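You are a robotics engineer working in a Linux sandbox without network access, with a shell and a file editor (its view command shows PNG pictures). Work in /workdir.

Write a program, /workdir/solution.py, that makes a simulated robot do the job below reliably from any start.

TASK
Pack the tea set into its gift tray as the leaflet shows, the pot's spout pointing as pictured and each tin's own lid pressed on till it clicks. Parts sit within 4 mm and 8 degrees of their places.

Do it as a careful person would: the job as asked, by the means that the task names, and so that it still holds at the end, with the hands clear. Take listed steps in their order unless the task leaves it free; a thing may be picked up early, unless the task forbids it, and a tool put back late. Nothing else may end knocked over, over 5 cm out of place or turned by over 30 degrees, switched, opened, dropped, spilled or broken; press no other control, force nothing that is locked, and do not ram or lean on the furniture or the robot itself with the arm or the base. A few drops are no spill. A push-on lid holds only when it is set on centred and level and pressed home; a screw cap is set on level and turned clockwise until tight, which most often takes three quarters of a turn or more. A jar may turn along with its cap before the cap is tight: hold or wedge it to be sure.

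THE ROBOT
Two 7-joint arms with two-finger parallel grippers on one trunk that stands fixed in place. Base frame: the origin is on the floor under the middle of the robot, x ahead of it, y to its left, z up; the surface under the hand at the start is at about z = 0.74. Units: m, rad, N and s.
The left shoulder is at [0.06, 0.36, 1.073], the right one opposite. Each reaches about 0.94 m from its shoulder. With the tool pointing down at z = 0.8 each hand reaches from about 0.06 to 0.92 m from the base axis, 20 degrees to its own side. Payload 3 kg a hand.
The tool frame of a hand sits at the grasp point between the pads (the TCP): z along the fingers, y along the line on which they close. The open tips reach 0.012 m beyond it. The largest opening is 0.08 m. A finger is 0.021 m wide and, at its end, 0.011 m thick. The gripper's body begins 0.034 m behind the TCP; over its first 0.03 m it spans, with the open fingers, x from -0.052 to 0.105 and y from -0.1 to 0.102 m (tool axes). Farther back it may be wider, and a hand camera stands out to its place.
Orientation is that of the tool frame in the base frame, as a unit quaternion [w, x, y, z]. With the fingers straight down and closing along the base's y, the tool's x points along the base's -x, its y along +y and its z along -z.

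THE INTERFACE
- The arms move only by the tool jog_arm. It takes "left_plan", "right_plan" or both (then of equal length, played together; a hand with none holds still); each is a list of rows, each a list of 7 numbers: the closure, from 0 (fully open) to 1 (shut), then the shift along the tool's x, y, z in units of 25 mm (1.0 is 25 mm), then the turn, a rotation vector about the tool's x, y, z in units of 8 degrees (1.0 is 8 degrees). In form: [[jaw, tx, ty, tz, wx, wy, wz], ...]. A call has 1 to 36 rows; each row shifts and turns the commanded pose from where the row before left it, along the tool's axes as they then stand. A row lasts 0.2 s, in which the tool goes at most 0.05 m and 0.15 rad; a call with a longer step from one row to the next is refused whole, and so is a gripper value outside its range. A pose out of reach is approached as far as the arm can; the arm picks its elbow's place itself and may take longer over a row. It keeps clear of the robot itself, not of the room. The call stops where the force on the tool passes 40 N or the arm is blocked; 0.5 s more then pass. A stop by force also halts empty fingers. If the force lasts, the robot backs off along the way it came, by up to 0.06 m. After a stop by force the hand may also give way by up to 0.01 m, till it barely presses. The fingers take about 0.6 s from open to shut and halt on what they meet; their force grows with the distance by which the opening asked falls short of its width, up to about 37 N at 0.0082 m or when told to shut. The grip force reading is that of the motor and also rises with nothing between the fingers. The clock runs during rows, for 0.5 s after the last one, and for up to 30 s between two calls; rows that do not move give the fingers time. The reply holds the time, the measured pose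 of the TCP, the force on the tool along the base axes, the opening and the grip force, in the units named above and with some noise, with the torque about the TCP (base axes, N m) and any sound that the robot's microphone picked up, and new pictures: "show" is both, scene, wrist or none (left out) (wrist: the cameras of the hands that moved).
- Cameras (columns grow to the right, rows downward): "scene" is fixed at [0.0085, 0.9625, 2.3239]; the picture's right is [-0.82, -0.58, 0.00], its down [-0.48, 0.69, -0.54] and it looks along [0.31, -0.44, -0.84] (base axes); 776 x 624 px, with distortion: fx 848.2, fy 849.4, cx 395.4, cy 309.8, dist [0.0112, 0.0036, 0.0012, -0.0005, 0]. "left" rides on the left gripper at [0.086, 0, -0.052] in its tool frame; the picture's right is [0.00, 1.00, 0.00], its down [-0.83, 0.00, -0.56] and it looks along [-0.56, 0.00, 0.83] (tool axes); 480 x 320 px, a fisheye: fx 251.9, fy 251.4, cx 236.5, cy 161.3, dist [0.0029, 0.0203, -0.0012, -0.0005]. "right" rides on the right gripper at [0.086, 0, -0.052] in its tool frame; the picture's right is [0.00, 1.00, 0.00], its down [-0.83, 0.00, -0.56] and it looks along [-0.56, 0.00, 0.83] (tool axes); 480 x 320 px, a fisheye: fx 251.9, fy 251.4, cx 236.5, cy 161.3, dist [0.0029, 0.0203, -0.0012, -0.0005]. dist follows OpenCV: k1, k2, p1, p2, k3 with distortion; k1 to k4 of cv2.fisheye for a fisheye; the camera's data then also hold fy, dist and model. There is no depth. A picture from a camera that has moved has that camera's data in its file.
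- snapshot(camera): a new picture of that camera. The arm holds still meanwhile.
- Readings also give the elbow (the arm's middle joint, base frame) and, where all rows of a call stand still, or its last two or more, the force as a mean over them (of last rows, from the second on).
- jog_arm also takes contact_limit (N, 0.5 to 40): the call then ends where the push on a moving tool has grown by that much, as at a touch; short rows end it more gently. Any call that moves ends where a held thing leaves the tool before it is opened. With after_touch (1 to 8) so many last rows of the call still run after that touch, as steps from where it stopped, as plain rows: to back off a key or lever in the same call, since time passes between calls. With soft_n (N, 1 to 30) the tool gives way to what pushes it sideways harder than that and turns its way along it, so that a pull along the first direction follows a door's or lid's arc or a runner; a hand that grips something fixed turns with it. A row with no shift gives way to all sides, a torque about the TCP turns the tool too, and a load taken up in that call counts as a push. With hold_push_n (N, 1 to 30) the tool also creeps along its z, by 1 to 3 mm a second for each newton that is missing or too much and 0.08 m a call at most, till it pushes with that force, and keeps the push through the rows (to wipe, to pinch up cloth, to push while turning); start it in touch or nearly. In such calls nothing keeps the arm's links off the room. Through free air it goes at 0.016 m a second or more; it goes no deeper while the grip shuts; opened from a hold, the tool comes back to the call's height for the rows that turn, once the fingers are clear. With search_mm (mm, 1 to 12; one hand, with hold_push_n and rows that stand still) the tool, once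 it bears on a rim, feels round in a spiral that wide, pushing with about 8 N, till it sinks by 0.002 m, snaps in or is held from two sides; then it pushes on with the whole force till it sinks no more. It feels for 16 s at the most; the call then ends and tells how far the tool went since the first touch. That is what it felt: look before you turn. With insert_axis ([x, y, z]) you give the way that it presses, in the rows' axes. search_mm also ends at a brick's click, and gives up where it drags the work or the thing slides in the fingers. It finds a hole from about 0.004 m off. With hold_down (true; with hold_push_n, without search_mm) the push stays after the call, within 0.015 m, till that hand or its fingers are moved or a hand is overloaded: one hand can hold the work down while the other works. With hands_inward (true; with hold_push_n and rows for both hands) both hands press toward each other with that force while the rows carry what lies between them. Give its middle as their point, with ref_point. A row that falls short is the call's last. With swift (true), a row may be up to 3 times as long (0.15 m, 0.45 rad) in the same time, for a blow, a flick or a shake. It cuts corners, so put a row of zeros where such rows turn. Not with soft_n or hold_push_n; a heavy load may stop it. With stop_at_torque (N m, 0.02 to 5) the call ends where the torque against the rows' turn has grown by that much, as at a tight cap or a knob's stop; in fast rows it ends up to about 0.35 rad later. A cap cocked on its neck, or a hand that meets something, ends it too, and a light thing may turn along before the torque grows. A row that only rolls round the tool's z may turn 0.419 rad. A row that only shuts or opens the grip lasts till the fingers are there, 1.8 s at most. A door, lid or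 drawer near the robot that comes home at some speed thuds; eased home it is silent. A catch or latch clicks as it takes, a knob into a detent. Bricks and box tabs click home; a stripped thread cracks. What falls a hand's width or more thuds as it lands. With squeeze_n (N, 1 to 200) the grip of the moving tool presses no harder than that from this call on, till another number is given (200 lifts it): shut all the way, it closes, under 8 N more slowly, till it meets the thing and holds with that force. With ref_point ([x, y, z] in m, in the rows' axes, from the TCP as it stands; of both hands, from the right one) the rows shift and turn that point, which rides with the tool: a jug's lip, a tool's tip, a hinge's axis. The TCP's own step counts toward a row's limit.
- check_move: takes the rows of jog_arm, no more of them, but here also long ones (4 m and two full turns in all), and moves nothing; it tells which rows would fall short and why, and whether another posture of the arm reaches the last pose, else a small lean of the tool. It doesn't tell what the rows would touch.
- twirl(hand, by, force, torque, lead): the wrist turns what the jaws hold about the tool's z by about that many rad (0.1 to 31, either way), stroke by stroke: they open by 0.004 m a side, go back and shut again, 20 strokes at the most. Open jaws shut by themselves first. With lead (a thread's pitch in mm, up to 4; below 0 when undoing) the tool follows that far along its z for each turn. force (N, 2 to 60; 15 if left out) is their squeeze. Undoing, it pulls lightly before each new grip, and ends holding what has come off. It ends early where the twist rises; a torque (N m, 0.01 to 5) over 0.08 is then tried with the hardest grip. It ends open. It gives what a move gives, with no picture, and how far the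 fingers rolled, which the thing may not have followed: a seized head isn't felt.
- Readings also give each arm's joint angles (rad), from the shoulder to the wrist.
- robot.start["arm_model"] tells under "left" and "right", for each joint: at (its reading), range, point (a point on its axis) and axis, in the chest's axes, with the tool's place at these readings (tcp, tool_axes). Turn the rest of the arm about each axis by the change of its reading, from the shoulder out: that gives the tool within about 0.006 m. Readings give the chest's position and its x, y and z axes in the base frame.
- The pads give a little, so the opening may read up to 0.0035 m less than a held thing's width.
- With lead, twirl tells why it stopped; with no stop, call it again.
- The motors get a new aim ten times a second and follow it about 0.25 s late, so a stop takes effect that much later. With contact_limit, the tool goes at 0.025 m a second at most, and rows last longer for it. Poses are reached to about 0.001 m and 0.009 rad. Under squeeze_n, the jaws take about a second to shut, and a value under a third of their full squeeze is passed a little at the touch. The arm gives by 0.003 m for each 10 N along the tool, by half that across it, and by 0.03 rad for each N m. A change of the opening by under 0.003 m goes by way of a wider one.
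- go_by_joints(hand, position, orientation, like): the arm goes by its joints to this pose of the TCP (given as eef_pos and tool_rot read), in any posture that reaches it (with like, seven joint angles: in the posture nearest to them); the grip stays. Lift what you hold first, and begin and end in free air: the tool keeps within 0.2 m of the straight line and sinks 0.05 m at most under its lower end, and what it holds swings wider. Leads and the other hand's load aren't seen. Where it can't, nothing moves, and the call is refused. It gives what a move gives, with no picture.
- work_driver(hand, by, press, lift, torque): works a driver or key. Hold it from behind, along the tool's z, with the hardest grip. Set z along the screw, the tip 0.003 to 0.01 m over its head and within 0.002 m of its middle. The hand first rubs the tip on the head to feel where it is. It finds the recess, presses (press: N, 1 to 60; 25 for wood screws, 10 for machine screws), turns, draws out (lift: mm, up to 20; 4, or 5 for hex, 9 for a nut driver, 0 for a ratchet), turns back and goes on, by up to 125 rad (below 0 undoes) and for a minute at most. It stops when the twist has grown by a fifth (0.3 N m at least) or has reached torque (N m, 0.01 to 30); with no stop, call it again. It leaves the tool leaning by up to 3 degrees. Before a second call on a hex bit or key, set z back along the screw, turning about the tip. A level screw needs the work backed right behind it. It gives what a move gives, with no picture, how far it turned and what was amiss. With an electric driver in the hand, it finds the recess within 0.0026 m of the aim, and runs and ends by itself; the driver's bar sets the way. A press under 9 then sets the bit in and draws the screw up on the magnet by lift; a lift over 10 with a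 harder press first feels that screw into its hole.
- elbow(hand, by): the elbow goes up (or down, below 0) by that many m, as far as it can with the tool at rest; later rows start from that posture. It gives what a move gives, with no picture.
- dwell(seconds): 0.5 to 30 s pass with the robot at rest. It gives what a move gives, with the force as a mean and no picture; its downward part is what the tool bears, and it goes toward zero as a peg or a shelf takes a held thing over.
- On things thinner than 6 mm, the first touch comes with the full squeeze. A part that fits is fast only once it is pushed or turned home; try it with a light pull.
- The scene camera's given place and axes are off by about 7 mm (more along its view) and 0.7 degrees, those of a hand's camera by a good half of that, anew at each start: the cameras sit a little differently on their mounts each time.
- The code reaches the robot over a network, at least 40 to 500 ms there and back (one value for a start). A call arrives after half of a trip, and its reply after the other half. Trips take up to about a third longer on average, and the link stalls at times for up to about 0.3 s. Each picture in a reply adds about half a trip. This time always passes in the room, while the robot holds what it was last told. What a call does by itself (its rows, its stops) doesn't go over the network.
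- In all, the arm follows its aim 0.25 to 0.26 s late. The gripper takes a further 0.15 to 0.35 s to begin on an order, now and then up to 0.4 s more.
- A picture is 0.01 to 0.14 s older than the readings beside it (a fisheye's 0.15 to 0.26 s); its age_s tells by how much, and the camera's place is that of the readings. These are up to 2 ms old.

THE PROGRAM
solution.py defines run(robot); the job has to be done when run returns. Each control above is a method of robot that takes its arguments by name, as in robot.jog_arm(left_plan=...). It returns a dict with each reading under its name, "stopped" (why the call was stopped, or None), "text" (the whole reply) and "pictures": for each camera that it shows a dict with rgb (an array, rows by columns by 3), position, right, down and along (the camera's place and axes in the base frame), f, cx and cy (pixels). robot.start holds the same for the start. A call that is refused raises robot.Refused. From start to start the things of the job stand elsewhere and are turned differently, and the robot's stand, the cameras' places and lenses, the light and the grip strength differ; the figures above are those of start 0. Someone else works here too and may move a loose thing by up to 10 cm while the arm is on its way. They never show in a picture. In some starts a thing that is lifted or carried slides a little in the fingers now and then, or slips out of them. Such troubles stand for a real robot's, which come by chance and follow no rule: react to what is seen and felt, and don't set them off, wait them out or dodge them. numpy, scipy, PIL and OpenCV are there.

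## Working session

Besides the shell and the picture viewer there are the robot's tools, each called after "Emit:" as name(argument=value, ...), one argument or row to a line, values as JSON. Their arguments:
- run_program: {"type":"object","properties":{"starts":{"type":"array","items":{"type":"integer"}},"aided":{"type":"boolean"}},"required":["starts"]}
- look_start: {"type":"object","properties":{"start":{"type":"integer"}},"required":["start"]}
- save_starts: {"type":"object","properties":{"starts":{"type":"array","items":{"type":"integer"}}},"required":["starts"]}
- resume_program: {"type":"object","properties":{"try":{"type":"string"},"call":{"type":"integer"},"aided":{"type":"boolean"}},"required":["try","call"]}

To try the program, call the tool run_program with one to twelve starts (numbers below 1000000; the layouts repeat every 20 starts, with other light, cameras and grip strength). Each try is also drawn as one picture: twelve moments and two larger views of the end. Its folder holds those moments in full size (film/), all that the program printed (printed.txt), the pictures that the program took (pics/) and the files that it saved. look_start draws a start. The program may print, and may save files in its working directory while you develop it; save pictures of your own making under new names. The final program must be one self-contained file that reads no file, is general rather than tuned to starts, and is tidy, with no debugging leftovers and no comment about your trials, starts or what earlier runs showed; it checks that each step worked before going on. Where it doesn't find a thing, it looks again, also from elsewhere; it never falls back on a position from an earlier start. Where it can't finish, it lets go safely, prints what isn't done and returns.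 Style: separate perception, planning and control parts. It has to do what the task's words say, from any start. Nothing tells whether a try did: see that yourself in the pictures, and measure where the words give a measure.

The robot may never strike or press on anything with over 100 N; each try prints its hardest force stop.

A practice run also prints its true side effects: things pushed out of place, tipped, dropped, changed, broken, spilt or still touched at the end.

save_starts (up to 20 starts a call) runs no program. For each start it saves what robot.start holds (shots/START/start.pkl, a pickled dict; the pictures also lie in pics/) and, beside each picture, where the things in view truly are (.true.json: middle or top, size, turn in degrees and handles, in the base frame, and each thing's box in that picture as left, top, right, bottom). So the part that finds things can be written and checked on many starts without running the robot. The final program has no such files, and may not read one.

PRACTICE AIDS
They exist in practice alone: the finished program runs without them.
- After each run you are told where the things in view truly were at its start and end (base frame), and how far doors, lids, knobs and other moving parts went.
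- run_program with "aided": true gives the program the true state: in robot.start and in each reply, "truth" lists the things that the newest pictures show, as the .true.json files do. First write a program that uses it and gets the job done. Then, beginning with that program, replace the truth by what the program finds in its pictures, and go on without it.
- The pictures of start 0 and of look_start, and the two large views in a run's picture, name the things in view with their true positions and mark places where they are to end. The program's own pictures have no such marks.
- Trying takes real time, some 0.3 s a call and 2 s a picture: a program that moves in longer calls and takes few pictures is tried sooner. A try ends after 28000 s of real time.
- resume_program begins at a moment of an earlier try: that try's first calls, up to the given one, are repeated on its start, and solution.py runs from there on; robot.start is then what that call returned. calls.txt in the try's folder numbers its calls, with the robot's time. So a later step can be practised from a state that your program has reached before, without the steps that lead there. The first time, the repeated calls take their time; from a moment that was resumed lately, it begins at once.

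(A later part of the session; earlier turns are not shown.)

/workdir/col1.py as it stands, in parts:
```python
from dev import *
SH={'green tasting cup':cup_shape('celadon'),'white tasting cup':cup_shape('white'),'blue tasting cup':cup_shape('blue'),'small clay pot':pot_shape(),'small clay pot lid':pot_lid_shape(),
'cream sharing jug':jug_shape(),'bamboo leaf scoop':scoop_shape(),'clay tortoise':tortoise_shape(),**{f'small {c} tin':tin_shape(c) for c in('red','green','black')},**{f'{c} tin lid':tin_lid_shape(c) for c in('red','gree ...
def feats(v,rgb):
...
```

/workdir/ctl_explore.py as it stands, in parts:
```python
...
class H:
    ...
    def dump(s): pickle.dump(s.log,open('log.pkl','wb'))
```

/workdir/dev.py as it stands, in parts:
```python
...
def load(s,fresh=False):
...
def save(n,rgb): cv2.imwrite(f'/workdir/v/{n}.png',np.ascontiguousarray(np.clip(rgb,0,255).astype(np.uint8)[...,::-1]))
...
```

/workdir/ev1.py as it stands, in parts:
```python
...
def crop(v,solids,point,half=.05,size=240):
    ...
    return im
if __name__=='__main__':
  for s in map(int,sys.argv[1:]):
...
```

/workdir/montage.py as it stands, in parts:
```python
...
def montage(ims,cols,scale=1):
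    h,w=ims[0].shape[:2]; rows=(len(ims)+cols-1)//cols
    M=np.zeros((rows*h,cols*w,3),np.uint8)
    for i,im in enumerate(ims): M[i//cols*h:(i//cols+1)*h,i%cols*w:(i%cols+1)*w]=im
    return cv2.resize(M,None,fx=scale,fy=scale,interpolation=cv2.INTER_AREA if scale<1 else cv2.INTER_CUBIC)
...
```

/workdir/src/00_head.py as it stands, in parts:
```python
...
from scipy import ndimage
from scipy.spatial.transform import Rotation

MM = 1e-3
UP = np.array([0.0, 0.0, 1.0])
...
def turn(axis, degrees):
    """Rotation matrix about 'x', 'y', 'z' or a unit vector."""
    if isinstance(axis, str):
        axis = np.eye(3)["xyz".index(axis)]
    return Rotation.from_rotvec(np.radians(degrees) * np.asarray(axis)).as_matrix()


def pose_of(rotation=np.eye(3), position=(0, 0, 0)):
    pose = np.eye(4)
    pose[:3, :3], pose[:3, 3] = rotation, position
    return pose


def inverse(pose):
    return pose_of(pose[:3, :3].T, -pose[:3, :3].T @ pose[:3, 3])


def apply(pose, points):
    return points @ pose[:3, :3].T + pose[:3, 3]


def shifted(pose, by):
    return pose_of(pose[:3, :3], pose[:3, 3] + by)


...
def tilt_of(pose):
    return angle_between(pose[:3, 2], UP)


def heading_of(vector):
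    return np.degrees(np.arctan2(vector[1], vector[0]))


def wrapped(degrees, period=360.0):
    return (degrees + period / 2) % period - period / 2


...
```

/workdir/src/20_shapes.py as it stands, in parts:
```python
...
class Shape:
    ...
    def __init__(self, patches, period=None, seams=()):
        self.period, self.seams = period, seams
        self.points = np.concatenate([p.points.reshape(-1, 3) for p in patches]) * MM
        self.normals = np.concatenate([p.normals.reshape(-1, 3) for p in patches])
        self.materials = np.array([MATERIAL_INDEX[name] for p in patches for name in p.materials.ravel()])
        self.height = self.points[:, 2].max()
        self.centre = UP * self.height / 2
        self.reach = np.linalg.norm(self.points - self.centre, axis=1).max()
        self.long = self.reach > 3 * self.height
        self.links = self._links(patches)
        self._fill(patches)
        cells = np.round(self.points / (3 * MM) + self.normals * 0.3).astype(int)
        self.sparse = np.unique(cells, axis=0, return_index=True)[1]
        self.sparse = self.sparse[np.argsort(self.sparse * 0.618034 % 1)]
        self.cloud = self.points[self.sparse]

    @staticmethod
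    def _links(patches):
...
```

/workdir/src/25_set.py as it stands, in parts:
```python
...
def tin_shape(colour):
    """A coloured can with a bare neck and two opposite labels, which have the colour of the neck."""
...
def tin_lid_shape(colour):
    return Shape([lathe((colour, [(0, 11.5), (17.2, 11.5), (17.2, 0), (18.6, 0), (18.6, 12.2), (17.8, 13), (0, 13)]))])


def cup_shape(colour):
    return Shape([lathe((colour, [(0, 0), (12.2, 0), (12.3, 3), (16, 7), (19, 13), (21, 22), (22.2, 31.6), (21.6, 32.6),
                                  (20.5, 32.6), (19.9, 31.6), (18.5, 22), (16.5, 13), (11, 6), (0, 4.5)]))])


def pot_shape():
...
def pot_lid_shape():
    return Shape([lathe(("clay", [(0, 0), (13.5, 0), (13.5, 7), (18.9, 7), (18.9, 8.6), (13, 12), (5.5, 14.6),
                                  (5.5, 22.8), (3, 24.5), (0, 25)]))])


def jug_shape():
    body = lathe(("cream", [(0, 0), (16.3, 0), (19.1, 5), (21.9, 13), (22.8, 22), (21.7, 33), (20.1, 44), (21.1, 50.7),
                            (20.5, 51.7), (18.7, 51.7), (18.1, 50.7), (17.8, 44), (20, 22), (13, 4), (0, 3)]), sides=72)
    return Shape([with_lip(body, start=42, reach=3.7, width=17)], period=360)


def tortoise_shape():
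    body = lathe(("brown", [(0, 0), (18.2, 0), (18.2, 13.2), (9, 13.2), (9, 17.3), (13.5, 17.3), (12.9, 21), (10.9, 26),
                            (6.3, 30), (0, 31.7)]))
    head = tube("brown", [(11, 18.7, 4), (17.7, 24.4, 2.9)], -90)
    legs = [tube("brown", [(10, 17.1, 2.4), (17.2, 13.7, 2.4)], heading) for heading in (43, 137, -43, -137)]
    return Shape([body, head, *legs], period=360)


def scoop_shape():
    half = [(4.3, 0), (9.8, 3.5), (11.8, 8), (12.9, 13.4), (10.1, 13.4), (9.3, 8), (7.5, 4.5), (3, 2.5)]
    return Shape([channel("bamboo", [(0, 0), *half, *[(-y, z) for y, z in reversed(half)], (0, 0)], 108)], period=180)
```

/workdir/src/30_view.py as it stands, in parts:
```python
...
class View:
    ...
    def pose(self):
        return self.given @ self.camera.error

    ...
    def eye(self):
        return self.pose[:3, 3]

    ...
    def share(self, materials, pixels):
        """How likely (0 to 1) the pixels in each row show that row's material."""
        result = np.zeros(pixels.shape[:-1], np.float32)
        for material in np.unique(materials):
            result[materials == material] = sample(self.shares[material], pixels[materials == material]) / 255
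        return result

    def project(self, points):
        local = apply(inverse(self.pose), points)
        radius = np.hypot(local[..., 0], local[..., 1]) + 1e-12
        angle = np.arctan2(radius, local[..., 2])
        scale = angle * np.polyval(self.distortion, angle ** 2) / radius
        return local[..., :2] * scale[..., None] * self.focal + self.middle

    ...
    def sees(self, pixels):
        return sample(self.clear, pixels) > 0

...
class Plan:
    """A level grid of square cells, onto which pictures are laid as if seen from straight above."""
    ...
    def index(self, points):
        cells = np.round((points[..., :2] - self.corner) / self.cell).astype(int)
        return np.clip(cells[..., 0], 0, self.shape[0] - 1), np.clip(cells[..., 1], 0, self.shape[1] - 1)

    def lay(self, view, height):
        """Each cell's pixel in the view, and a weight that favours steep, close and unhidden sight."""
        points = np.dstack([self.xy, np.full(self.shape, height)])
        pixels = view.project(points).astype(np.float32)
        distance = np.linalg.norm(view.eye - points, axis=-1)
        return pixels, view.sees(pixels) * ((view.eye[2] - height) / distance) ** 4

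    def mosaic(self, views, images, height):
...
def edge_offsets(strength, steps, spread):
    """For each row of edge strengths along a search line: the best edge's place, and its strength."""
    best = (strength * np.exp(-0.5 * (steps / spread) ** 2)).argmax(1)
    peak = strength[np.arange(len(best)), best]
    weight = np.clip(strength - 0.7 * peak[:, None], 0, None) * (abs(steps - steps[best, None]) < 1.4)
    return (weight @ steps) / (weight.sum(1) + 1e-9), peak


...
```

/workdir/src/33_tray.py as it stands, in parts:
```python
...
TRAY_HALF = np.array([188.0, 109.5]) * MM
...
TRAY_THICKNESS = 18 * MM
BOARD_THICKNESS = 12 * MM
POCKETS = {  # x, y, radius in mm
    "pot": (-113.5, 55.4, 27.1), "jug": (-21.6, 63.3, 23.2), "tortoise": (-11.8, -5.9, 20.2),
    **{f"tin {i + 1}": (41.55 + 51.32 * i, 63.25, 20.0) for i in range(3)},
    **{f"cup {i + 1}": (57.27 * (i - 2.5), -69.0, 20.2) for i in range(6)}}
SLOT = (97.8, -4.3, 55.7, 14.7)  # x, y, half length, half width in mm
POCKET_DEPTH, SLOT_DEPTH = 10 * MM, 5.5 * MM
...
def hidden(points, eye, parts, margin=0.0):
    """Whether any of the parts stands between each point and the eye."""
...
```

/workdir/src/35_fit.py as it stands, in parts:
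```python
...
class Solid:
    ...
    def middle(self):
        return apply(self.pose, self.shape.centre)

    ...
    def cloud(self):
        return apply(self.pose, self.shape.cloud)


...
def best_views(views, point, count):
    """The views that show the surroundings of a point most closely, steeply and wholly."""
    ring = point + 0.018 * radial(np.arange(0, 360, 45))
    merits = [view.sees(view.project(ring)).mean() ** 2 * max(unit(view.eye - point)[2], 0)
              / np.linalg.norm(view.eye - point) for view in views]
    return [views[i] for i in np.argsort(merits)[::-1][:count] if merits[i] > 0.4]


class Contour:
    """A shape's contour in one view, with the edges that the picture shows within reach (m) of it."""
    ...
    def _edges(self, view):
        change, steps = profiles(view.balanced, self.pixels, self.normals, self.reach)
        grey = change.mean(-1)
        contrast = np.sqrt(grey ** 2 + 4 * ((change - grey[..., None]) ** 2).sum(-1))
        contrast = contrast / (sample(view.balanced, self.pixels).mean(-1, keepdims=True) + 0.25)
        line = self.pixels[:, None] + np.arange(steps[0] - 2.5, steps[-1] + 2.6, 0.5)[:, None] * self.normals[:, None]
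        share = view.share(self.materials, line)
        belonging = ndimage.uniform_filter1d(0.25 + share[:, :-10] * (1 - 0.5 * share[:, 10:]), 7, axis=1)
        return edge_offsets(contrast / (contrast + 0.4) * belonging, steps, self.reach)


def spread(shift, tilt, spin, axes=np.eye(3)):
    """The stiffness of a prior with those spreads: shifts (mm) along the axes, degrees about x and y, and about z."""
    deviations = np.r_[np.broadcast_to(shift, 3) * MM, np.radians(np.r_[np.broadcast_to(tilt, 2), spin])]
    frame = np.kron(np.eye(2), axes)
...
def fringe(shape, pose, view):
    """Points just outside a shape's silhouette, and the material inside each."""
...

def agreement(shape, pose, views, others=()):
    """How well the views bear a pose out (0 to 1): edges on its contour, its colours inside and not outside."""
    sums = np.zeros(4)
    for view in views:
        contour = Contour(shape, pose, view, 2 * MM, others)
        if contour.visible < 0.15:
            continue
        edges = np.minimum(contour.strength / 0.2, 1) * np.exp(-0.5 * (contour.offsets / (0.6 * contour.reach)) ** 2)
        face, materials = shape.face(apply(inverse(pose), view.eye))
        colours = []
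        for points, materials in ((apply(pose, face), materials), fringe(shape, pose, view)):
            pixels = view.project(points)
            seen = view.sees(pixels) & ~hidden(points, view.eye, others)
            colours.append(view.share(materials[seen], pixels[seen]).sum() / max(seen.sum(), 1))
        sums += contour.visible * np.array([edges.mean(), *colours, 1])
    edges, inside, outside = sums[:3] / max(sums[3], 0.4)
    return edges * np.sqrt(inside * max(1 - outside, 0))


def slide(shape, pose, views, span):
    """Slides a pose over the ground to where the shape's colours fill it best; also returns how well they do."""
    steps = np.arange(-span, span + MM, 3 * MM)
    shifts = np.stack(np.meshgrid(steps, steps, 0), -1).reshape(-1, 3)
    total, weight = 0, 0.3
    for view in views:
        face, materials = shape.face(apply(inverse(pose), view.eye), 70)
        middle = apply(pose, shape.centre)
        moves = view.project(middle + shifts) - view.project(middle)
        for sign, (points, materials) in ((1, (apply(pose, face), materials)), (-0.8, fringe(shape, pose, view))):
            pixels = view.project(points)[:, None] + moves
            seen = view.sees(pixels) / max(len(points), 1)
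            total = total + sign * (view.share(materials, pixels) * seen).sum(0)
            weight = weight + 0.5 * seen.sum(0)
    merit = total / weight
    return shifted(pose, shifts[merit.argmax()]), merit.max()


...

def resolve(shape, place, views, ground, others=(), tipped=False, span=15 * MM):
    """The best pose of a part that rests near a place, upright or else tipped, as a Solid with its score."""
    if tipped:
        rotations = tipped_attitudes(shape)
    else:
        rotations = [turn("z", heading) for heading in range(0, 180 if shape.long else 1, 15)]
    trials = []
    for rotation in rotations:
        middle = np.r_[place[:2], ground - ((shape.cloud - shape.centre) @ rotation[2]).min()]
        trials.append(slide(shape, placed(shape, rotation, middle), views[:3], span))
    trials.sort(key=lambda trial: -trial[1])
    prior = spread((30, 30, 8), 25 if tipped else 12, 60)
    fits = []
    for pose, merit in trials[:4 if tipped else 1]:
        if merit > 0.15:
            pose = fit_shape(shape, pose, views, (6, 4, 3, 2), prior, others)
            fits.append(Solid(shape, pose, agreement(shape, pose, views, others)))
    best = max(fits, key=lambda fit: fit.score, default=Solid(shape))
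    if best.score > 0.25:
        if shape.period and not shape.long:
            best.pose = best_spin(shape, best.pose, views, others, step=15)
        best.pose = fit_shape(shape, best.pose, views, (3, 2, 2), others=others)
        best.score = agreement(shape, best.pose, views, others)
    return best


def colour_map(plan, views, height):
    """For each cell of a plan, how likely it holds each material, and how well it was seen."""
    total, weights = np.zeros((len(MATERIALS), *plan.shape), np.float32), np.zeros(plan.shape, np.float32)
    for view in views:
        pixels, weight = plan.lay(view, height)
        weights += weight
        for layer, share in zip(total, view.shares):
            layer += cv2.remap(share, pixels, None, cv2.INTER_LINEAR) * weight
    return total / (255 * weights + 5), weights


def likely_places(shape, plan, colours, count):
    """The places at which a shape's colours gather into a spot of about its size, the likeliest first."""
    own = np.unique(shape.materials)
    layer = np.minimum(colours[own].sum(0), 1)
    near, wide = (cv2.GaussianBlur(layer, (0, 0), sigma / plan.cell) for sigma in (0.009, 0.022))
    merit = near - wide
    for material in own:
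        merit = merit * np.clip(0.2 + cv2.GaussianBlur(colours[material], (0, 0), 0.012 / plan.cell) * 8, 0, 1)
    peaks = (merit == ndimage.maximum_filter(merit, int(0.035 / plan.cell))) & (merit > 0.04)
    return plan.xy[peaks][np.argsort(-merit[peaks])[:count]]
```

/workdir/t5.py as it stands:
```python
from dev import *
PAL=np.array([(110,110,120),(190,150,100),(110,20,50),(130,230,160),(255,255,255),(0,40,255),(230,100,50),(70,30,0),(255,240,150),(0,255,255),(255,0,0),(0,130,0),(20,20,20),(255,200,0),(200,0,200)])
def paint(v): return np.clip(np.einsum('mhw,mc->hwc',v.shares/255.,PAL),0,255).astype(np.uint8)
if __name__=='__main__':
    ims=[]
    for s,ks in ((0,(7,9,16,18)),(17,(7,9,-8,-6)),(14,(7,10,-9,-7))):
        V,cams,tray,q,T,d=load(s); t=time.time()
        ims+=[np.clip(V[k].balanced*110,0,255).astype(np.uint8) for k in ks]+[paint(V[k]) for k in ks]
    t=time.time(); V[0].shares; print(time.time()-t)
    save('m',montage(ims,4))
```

```bash
cd /workdir; python - <<'E'
s=open('src/35_fit.py').read()
a=s.index('def agreement('); b=s.index('def slide(')
s=s[:a]+'''def agreement(shape, pose, views, others=()):
    """How well the views bear a pose out (0 to 1): edges on its contour, its colours inside and not outside."""
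    edges, spill, weight, inside = 0.0, 0.0, 0.0, []
    for view in views:
        contour = Contour(shape, pose, view, 2 * MM, others)
        if contour.visible < 0.15:
            continue
        face, materials = shape.face(apply(inverse(pose), view.eye))
        samples = []
        for points, materials in ((apply(pose, face), materials), fringe(shape, pose, view)):
            pixels = view.project(points)
            seen = view.sees(pixels) & ~hidden(points, view.eye, others)
            samples.append((materials[seen], view.share(materials[seen], pixels[seen])))
        inside.append(samples[0])
        spill += contour.visible * samples[1][1].sum() / max(len(samples[1][1]), 1)
        edges += contour.visible * contour.matches().mean()
        weight += contour.visible
    if not inside:
        return 0.0
    materials, shares = map(np.concatenate, zip(*inside))
    counts = np.bincount(materials)
    votes = np.minimum(counts, 30)
    filling = np.exp(votes @ np.log((np.bincount(materials, shares) + 0.5) / (counts + 1)) / max(votes.sum(), 1))
    return edges / max(weight, 0.4) * np.sqrt(filling * (1 - spill / weight))


'''+s[b:]
s=s.replace('''        return edge_offsets(contrast / (contrast + 0.4) * belonging, steps, self.reach)
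''','''        return edge_offsets(contrast / (contrast + 0.4) * belonging, steps, self.reach)

    def matches(self):
        """For each point, how surely (0 to 1) there is an edge right at it."""
        return np.minimum(self.strength / 0.2, 1) * np.exp(-0.5 * (self.offsets / (0.6 * self.reach)) ** 2)
''')
s=s.replace("tipped=False, span=15 * MM):","tipped=False):").replace("views[:3], span))","views[:3]))").replace("def slide(shape, pose, views, span):","def slide(shape, pose, views):").replace("np.arange(-span, span + MM, 3 * MM)","np.linspace(-0.55, 0.55, 11) * shape.reach")
s=s.replace("for sigma in (0.009, 0.022))","for sigma in shape.reach * np.array([0.35, 0.85]))")
s=s.replace("    near, wide = (cv2.GaussianBlur(layer, (0, 0), sigma / plan.cell) for","    near, wide = (cv2.GaussianBlur(layer, (0, 0), sigma / plan.cell)\n                  for")
open('src/35_fit.py','w').write(s)
E
cat > src/37_leaflet.py <<'E'


# ======================================================================================
# The job as the leaflet shows it
# ======================================================================================

@dataclass(eq=False)
class Part(Solid):
    name: str = ""
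    seat: np.ndarray = None  # its pose when packed, in the frame of the tray or of its base
    base: "Part" = None  # the part that it is the lid of
    clicks: bool = False
    packed: bool = False


def leaflet_parts():
    """The parts in the order of the leaflet's steps. Their shapes' axes are drawn parallel to the tray's."""
    def in_pocket(name, shape, pocket):
        x, y, _ = POCKETS[pocket]
        return Part(shape, name=name, seat=pose_of(position=(x * MM, y * MM, -POCKET_DEPTH)))

    def lid_of(base, shape, height, clicks):
        return Part(shape, name=f"lid of the {base.name}", seat=pose_of(position=height * MM * UP), base=base,
                    clicks=clicks)

    pot = in_pocket("pot", pot_shape(), "pot")
    colours = ("red", "green", "black")
    tins = [in_pocket(f"{colour} tin", tin_shape(colour), f"tin {i + 1}") for i, colour in enumerate(colours)]
    glazes = {"green": cup_shape("celadon"), "white": cup_shape("white"), "blue": cup_shape("blue")}
    return [pot, lid_of(pot, pot_lid_shape(), 35.9, clicks=False), in_pocket("jug", jug_shape(), "jug"), *tins,
            *[lid_of(tin, tin_lid_shape(colour), 35.0, clicks=True) for tin, colour in zip(tins, colours)],
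            Part(scoop_shape(), name="scoop", seat=pose_of(position=(SLOT[0] * MM, SLOT[1] * MM, -SLOT_DEPTH))),
            in_pocket("tortoise", tortoise_shape(), "tortoise"),
            *[in_pocket(f"cup {i + 1} ({glaze})", glazes[glaze], f"cup {i + 1}")
              for i, glaze in enumerate(("green", "white", "blue", "blue", "white", "green"))]]
E
cat > src/40_scene.py <<'E'


# ======================================================================================
# Perception: the scene as a whole
# ======================================================================================

def overlapping(a, b):
    """Whether two solids claim the same room."""
    if np.linalg.norm(a.middle - b.middle) > a.shape.reach + b.shape.reach:
        return False
    shares = []
    for one, other in ((a, b), (b, a)):
        hull = other.shape.hull
        local = apply(inverse(other.pose), one.cloud[:200])
        shares.append(((local @ hull[:, :3].T + hull[:, 3]).max(1) < 0).mean())
    return max(shares) > 0.15


def within(pose, half_size, points):
    """Whether points lie over the rectangle of that pose and half size."""
    return (abs((points[..., :2] - pose[:2, 3]) @ pose[:2, :2]) < half_size).all(-1)


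class Scene:
    """What is known of the table: the tray, the board, the clutter and the parts."""

    SURE, LIKELY = 0.62, 0.42  # scores

    def __init__(self, tray):
        self.tray = tray
        self.parts = leaflet_parts()
        self.board_top = tray[2, 3] - TRAY_THICKNESS
        self.table_top = self.board_top - BOARD_THICKNESS
        self.board, self.board_half = tray, TRAY_HALF
        self.plan = Plan(tray[:3, 3] + (0.12, 0, 0), np.array([0.45, 0.75]), 2 * MM)
        self.clutter = np.zeros(self.plan.shape, np.float32)
        self.bare = np.zeros(self.plan.shape, bool)

    def known(self, but=()):
        return [part for part in self.parts if part.pose is not None and part not in but]

    def around(self, point, but=(), radius=0.13):
        return [part for part in self.known(but) if np.linalg.norm(part.middle[:2] - point[:2]) < radius]

    def goal(self, part):
        if part.base is None:
            return self.tray @ part.seat
        return (part.base.pose if part.base.packed else self.goal(part.base)) @ part.seat

    def ground(self, points):
        """The height of the table, the board or the tray's top under each point."""
        return np.where(within(self.tray, TRAY_HALF, points), self.tray[2, 3],
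                        np.where(within(self.board, self.board_half, points), self.board_top, self.table_top))

    def find_board(self, views):
        plan = Plan(self.tray[:3, 3], np.array([0.36, 0.63]), 3 * MM)
        colours, _ = colour_map(plan, views, self.board_top, ["board"])
        grey = cv2.morphologyEx((colours[0] > 0.4).astype(np.uint8), cv2.MORPH_OPEN, np.ones((5, 5)))
        labels, _ = ndimage.label(grey | within(self.tray, TRAY_HALF + 0.015, plan.xy))
        board = labels == labels[plan.index(self.tray[:3, 3])]
        (x, y), size, heading = cv2.minAreaRect(plan.xy[board].astype(np.float32))
        self.board = pose_of(turn("z", heading), (x, y, self.board_top))
        self.board_half = np.array(size) / 2 + plan.cell / 2

    def map_clutter(self, views):
        """Takes whatever is colourful and no part of the set, and the pale leaflet, to rise steeply from its outline."""
        masks = []
        for view in views:
            mask = np.ones(view.clear.shape, np.uint8)
            for part in self.known():
                outline = cv2.convexHull(view.project(part.cloud[:300]).astype(np.int32))
                cv2.fillConvexPoly(mask, outline, 0)
                cv2.polylines(mask, [outline], True, 0, 7)
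            masks.append(mask)
        plan = self.plan
        dull = ("board", "wood", "black", "brown", "cream", "white", "steel")
        colours, weight = colour_map(plan, views, self.table_top + 5 * MM, dull, masks)
        seen = (weight > 0.1) & ~within(self.tray, TRAY_HALF + 0.02, plan.xy)
        colourful = seen & (colours.sum(0) < 0.5)
        behind = within(shifted(self.tray, self.tray[:3, 1] * 0.55), (0.3, 0.3), plan.xy)
        leaflet = ndimage.binary_opening(behind & (~seen | (colours[1] < 0.4)), np.ones((15, 15)))
        self.clutter = np.zeros(plan.shape, np.float32)
        for mask, highest in ((ndimage.binary_opening(colourful, np.ones((3, 3))), 0.04), (leaflet, 0.26)):
            depth = cv2.distanceTransform(mask.astype(np.uint8), cv2.DIST_L2, 3) * plan.cell
            self.clutter = np.maximum(self.clutter, mask * np.minimum(4 * MM + 1.5 * depth, highest))

    def search(self, wanted, views, centre, half_size, least=LIKELY):
        """Looks for the wanted parts in a region and gives those that it finds their poses."""
        for part in wanted:
            part.pose, part.score, part.packed = None, 0.0, False
        plan = Plan(centre, np.broadcast_to(half_size, 2), 3 * MM)
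        colours, _ = colour_map(plan, views, self.board_top + 0.016)
        shapes = list(dict.fromkeys(part.shape for part in wanted))
        places = {shape: likely_places(shape, plan, colours, 8) for shape in shapes}
        fits = []
        for tipped, threshold in ((False, self.SURE), (True, least)):
            for shape in shapes:
                if any(part.shape is shape and part.pose is None for part in wanted):
                    fits += self._fits(shape, places[shape], views, tipped)
            for fit in sorted(fits, key=lambda fit: -fit.score):
                part = next((part for part in wanted if part.shape is fit.shape and part.pose is None), None)
                upright = fit.score > threshold and (tipped or tilt_of(fit.pose) < 8)
                if part and upright and not any(overlapping(fit, other) for other in self.known()):
                    part.pose, part.score = fit.pose, fit.score

    def _fits(self, shape, places, views, tipped):
        free = [place for place in places if not self.around(place, radius=0.016)]
        fits = []
        for place in free[:4 if tipped else 6]:
            ground = float(self.ground(place))
            near = best_views(views, np.r_[place, ground + 0.015], 4)
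            if near:
                fits.append(resolve(shape, place, near, ground, self.around(place), tipped))
        return fits
E
python - <<'E'
s=open('/workdir/src/35_fit.py').read()
a=s.index('def colour_map('); b=s.index('def likely_places(')
s=s[:a]+'''def colour_map(plan, views, height, names=MATERIALS, masks=None):
    """For each cell of a plan, how likely it holds each of the named materials, and how well it was seen."""
    total, weights = np.zeros((len(names), *plan.shape), np.float32), np.zeros(plan.shape, np.float32)
    for i, view in enumerate(views):
        pixels, weight = plan.lay(view, height)
        if masks:
            weight *= cv2.remap(masks[i], pixels, None, cv2.INTER_NEAREST)
        weights += weight
        for layer, name in zip(total, names):
            layer += cv2.remap(view.shares[MATERIAL_INDEX[name]], pixels, None, cv2.INTER_LINEAR) * weight
    return total / (255 * weights + 5), weights


'''+s[b:]
open('/workdir/src/35_fit.py','w').write(s)
s=open('/workdir/src/20_shapes.py').read()
s=s.replace("        self.cloud = self.points[self.sparse]\n","        self.cloud = self.points[self.sparse]\n        self.hull = np.unique(ConvexHull(self.cloud[:300]).equations.round(5), axis=0)\n")
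open('/workdir/src/20_shapes.py','w').write(s)
s=open('/workdir/src/00_head.py').read()
s=s.replace("from scipy.spatial.transform","from scipy.spatial import ConvexHull\nfrom scipy.spatial.transform")
open('/workdir/src/00_head.py','w').write(s)
s=open('/workdir/src/30_view.py').read()
s=s.replace('''        points = np.dstack([self.xy, np.full(self.shape, height)])
        pixels = view.project(points).astype(np.float32)
        distance = np.linalg.norm(view.eye - points, axis=-1)
        return pixels, view.sees(pixels) * ((view.eye[2] - height) / distance) ** 4
''','''        coarse = cv2.resize(self.xy, None, fx=0.25, fy=0.25, interpolation=cv2.INTER_LINEAR) if False else self.xy
        points = np.dstack([coarse, np.full(self.shape, height)]).astype(np.float32)
        pixels = view.project(points).astype(np.float32)
        steepness = (view.eye[2] - height) ** 2 / ((view.eye - points) ** 2).sum(-1)
        return pixels, (cv2.remap(view.clear, pixels, None, cv2.INTER_NEAREST) * steepness ** 2).astype(np.float32)
'''.replace("        coarse = cv2.resize(self.xy, None, fx=0.25, fy=0.25, interpolation=cv2.INTER_LINEAR) if False else self.xy\n","").replace("[coarse,","[self.xy,"))
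open('/workdir/src/30_view.py','w').write(s)
E
cat > ev2.py <<'E'
from ev1 import *
TN={'pot':'small clay pot','lid of the pot':'small clay pot lid','jug':'cream sharing jug','scoop':'bamboo leaf scoop','tortoise':'clay tortoise',**{f'{c} tin':f'small {c} tin' for c in('red','green','black')},**{f'lid of the {c} tin':f'{c} tin lid' for c in('red','green','black')}}
def tname(p): return TN.get(p.name) or p.name.split('(')[1][:-1]+' tasting cup'
def short(p): return p.name.replace('lid of the ','L-').replace(' tin','T').replace(' ','')[:9]
def truth_of(p,T):
    tt=[t for t in T if t['name']==tname(p)]
    return min(tt,key=lambda t:np.linalg.norm(p.middle-t['centre'])) if tt else None
def survey(s):
    V,cams,tray,q,T,d=load(s); A=V; V=[v for v in V if v.tag in('first','cal','survey')]
    sc=Scene(tray); t0=time.time(); sc.find_board(V); t1=time.time(); sc.search(sc.parts,V,tray[:3,3]+[.1,0,0],(.36,.66)); t2=time.time(); sc.map_clutter(V); t3=time.time()
    pickle.dump((sc.board,sc.board_half,sc.clutter,[(p.pose,p.score) for p in sc.parts]),open(f'cache/scene{s}.pkl','wb'))
    return sc,A,T,(t1-t0,t2-t1,t3-t2)
def cached(s):
    V,cams,tray,q,T,d=load(s); sc=Scene(tray); sc.board,sc.board_half,sc.clutter,P=pickle.load(open(f'cache/scene{s}.pkl','rb'))
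    for p,(a,b) in zip(sc.parts,P): p.pose,p.score=a,b
    return sc,V,T,d
if __name__=='__main__':
  for s in map(int,sys.argv[1:]):
    sc,V,T,tm=survey(s); out=[]
    for p in sc.parts:
        if p.pose is None: out.append(short(p)+' MISSING'); continue
        t=truth_of(p,T)
        if t is None: out.append('%s %.2f t%.0f'%(short(p),p.score,tilt_of(p.pose))); continue
        e=np.linalg.norm(p.middle-t['centre'])/MM; dt=tilt_of(p.pose)-t.get('tilt',0); y=wrapped(heading_of(p.pose[:3,0])-t['yaw'],p.shape.period) if p.shape.period and p.name!='jug' else 0
        if e>4.5 or abs(dt)>7 or abs(y)>10 or p.score<.52: out.append('%s %.2f e%.0f t%.0f/%d y%.0f'%(short(p),p.score,e,tilt_of(p.pose),t.get('tilt',0),y))
    print(s,'%.0f/%.0f/%.0fs'%tm,'board',(apply(inverse(sc.tray),sc.board[:3,3])[:2]/MM).round().tolist(),(np.sort(sc.board_half)/MM).round().tolist(),'|','; '.join(out),flush=True)
E
export OMP_NUM_THREADS=1 OPENBLAS_NUM_THREADS=1; (python ev2.py $(seq 0 10) > /tmp/a.txt 2>&1 &  python ev2.py $(seq 11 21) > /tmp/b.txt 2>&1; wait); cat /tmp/a.txt /tmp/b.txt
```

```text
0 2/33/3s board [1.0, 39.0] [177.0, 408.0] | jug 0.51 e3 t1/0 y0; redT 0.45 e2 t80/90 y0; blackT 0.48 e2 t3/0 y-1; L-blackT 0.80 t4; scoop 0.70 e2 t8/0 y0
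1 2/39/2s board [2.0, 39.0] [178.0, 408.0] | pot 0.56 e3 t3/0 y179; blackT 0.50 e3 t21/20 y-1; L-greenT 0.75 e5 t27/22 y0; L-blackT 0.72 t9; cup2(whit 0.68 e2 t7/0 y0; cup4(blue 0.54 e3 t53/67 y0
2 1/30/3s board [0.0, 39.0] [175.0, 407.0] | L-redT 0.73 e6 t7/38 y0; L-blackT 0.82 t2
3 1/35/3s board [3.0, 37.0] [177.0, 409.0] | greenT MISSING; L-greenT 0.87 e5 t1/0 y0; L-blackT 0.68 t24; tortoise 0.67 e3 t7/0 y-175; cup2(whit 0.72 e2 t8/0 y0; cup4(blue 0.77 e2 t8/0 y0; cup5(whit 0.62 e12 t131/0 y0; cup6(gree 0.76 e4 t16/0 y0
4 1/40/3s board [1.0, 37.0] [177.0, 407.0] | redT 0.44 e3 t7/0 y-5; L-redT 0.74 e1 t23/0 y0; L-greenT 0.67 e1 t28/0 y0; L-blackT 0.65 t22; cup4(blue 0.65 e6 t51/0 y0; cup6(gree 0.74 e4 t11/0 y0
5 1/34/3s board [1.0, 41.0] [177.0, 408.0] | pot 0.72 e5 t1/0 y-178; L-blackT 0.58 t2; cup2(whit 0.66 e2 t8/0 y0; cup6(gree 0.77 e4 t7/0 y0
6 2/32/3s board [2.0, 40.0] [177.0, 408.0] | redT 0.50 e3 t4/0 y11; L-blackT 0.66 t22; cup4(blue 0.59 e10 t136/0 y0; cup5(whit 0.65 e2 t8/0 y0
7 2/27/3s board [3.0, 40.0] [177.0, 409.0] | greenT MISSING; blackT 0.56 e785 t125/0 y59; L-blackT 0.71 t6
8 2/34/3s board [2.0, 40.0] [177.0, 408.0] | L-redT 0.87 e4 t7/0 y0; L-greenT 0.67 e4 t32/0 y0; L-blackT 0.79 t4; scoop 0.70 e2 t7/0 y-0; tortoise 0.65 e2 t7/0 y173; cup4(blue 0.74 e5 t14/0 y0
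9 1/28/3s board [2.0, 40.0] [177.0, 408.0] | L-redT 0.92 e3 t12/0 y0; L-greenT 0.82 e6 t2/0 y0; L-blackT 0.69 t3
10 1/26/2s board [1.0, 41.0] [177.0, 408.0] | L-greenT 0.86 e5 t3/0 y0; L-blackT 0.47 t130
11 2/43/3s board [1.0, 41.0] [177.0, 408.0] | L-blackT 0.70 t21; tortoise 0.67 e10 t102/25 y151
12 2/32/3s board [2.0, 40.0] [177.0, 408.0] | blackT 0.47 e510 t128/90 y21; L-blackT 0.75 t3; scoop 0.69 e1 t7/0 y-0; cup2(whit 0.73 e5 t3/0 y0; cup4(blue 0.64 e9 t139/0 y0; cup5(whit 0.64 e2 t13/0 y0
13 1/30/2s board [0.0, 39.0] [176.0, 407.0] | greenT MISSING; L-blackT 0.78 t1
14 2/31/2s board [2.0, 39.0] [175.0, 408.0] | blackT 0.49 e1 t3/0 y0; L-blackT 0.50 t31; cup5(whit 0.74 e3 t56/65 y0
15 1/31/3s board [2.0, 39.0] [178.0, 409.0] | pot 0.68 e2 t2/0 y-179; redT 0.52 e1 t2/0 y6; greenT MISSING; blackT 0.49 e1 t3/0 y2; L-redT 0.72 e2 t10/0 y0; L-blackT 0.75 t1; scoop 0.69 e5 t7/0 y-1; cup5(whit 0.67 e2 t9/0 y0
16 1/46/4s board [2.0, 37.0] [177.0, 408.0] | redT 0.48 e2 t1/0 y-9; greenT 0.43 e5 t90/90 y1; L-greenT 0.58 e3 t8/0 y0; L-blackT 0.64 t23; cup3(blue 0.73 e4 t10/0 y0; cup4(blue 0.56 e16 t59/0 y0; cup5(whit 0.61 e7 t49/0 y0; cup6(gree 0.70 e1 t8/0 y0
17 2/38/3s board [2.0, 37.0] [177.0, 408.0] | redT 0.51 e3 t89/90 y-1; L-redT 0.78 e1 t21/0 y0; L-blackT 0.76 t2; tortoise 0.66 e11 t116/0 y59; cup3(blue 0.73 e2 t7/0 y0; cup6(gree 0.68 e4 t9/0 y0
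18 1/37/3s board [0.0, 39.0] [175.0, 407.0] | L-blackT 0.56 t38; cup2(whit 0.65 e3 t10/0 y0; cup5(whit 0.59 e3 t8/0 y0; cup6(gree 0.49 e9 t123/0 y0
19 1/25/3s board [2.0, 39.0] [175.0, 408.0] | pot 0.70 e3 t1/0 y-179; redT 0.48 e4 t89/90 y3; greenT 0.48 e8 t144/90 y24; L-blackT 0.71 t6
20 1/35/3s board [2.0, 39.0] [176.0, 408.0] | jug MISSING; redT 0.46 e1 t83/90 y-1; blackT 0.48 e1 t4/0 y1; L-blackT 0.77 t2; scoop 0.75 e13 t177/0 y0; cup6(gree 0.70 e6 t5/0 y0
21 1/27/2s board [2.0, 37.0] [177.0, 408.0] | greenT 0.61 e5 t1/0 y-3; L-greenT 0.80 e6 t20/22 y0; L-blackT 0.69 e3 t9/0 y0; cup4(blue 0.54 e4 t51/67 y0; cup5(whit 0.66 e3 t8/0 y0; cup6(gree 0.74 e3 t12/0 y0
```

```bash
cd /workdir; cat > t6.py <<'E'
from ev2 import *
from t5 import paint
ims=[]
for s,name in ((3,'small green tin'),(7,'small green tin'),(7,'small black tin'),(13,'small green tin'),(12,'small black tin'),(20,'cream sharing jug'),(15,'small green tin')):
    sc,V,T,d=cached(s); V=[v for v in V if v.tag in('first','cal','survey')]
    t=[t for t in T if t['name']==name][0]; c=np.array(t['centre']); sh=SH[name]
    plan=Plan(sc.tray[:3,3]+[.1,0,0],np.array([.36,.66]),3*MM); col,w=colour_map(plan,V,.768)
    pl=likely_places(sh,plan,col,12); dist=np.linalg.norm(pl-c[:2],axis=1)
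    W=best_views(V,c,4); f=resolve(sh,c,W,.74,tipped=t.get('tilt',0)>5)
    print(s,name,'rank',dist.argmin(),'%.0f'%(dist.min()/MM),'score %.2f'%f.score,len(W))
    for v in (W*4)[:4]:
        ims.append(crop(v,[f],c,.045,220)); b=v.balanced; v.__dict__['balanced']=paint(v).astype(np.float32)/130; ims.append(crop(v,[],c,.045,220)); v.__dict__['balanced']=b
save('m',montage(ims,8))
E
python t6.py
```

```text
3 small green tin rank 1 7 score 0.38 4
7 small green tin rank 0 2 score 0.40 4
7 small black tin rank 1 12 score 0.49 4
13 small green tin rank 0 7 score 0.36 4
12 small black tin rank 0 5 score 0.42 4
20 cream sharing jug rank 0 9 score 0.42 4
15 small green tin rank 0 7 score 0.31 4
```

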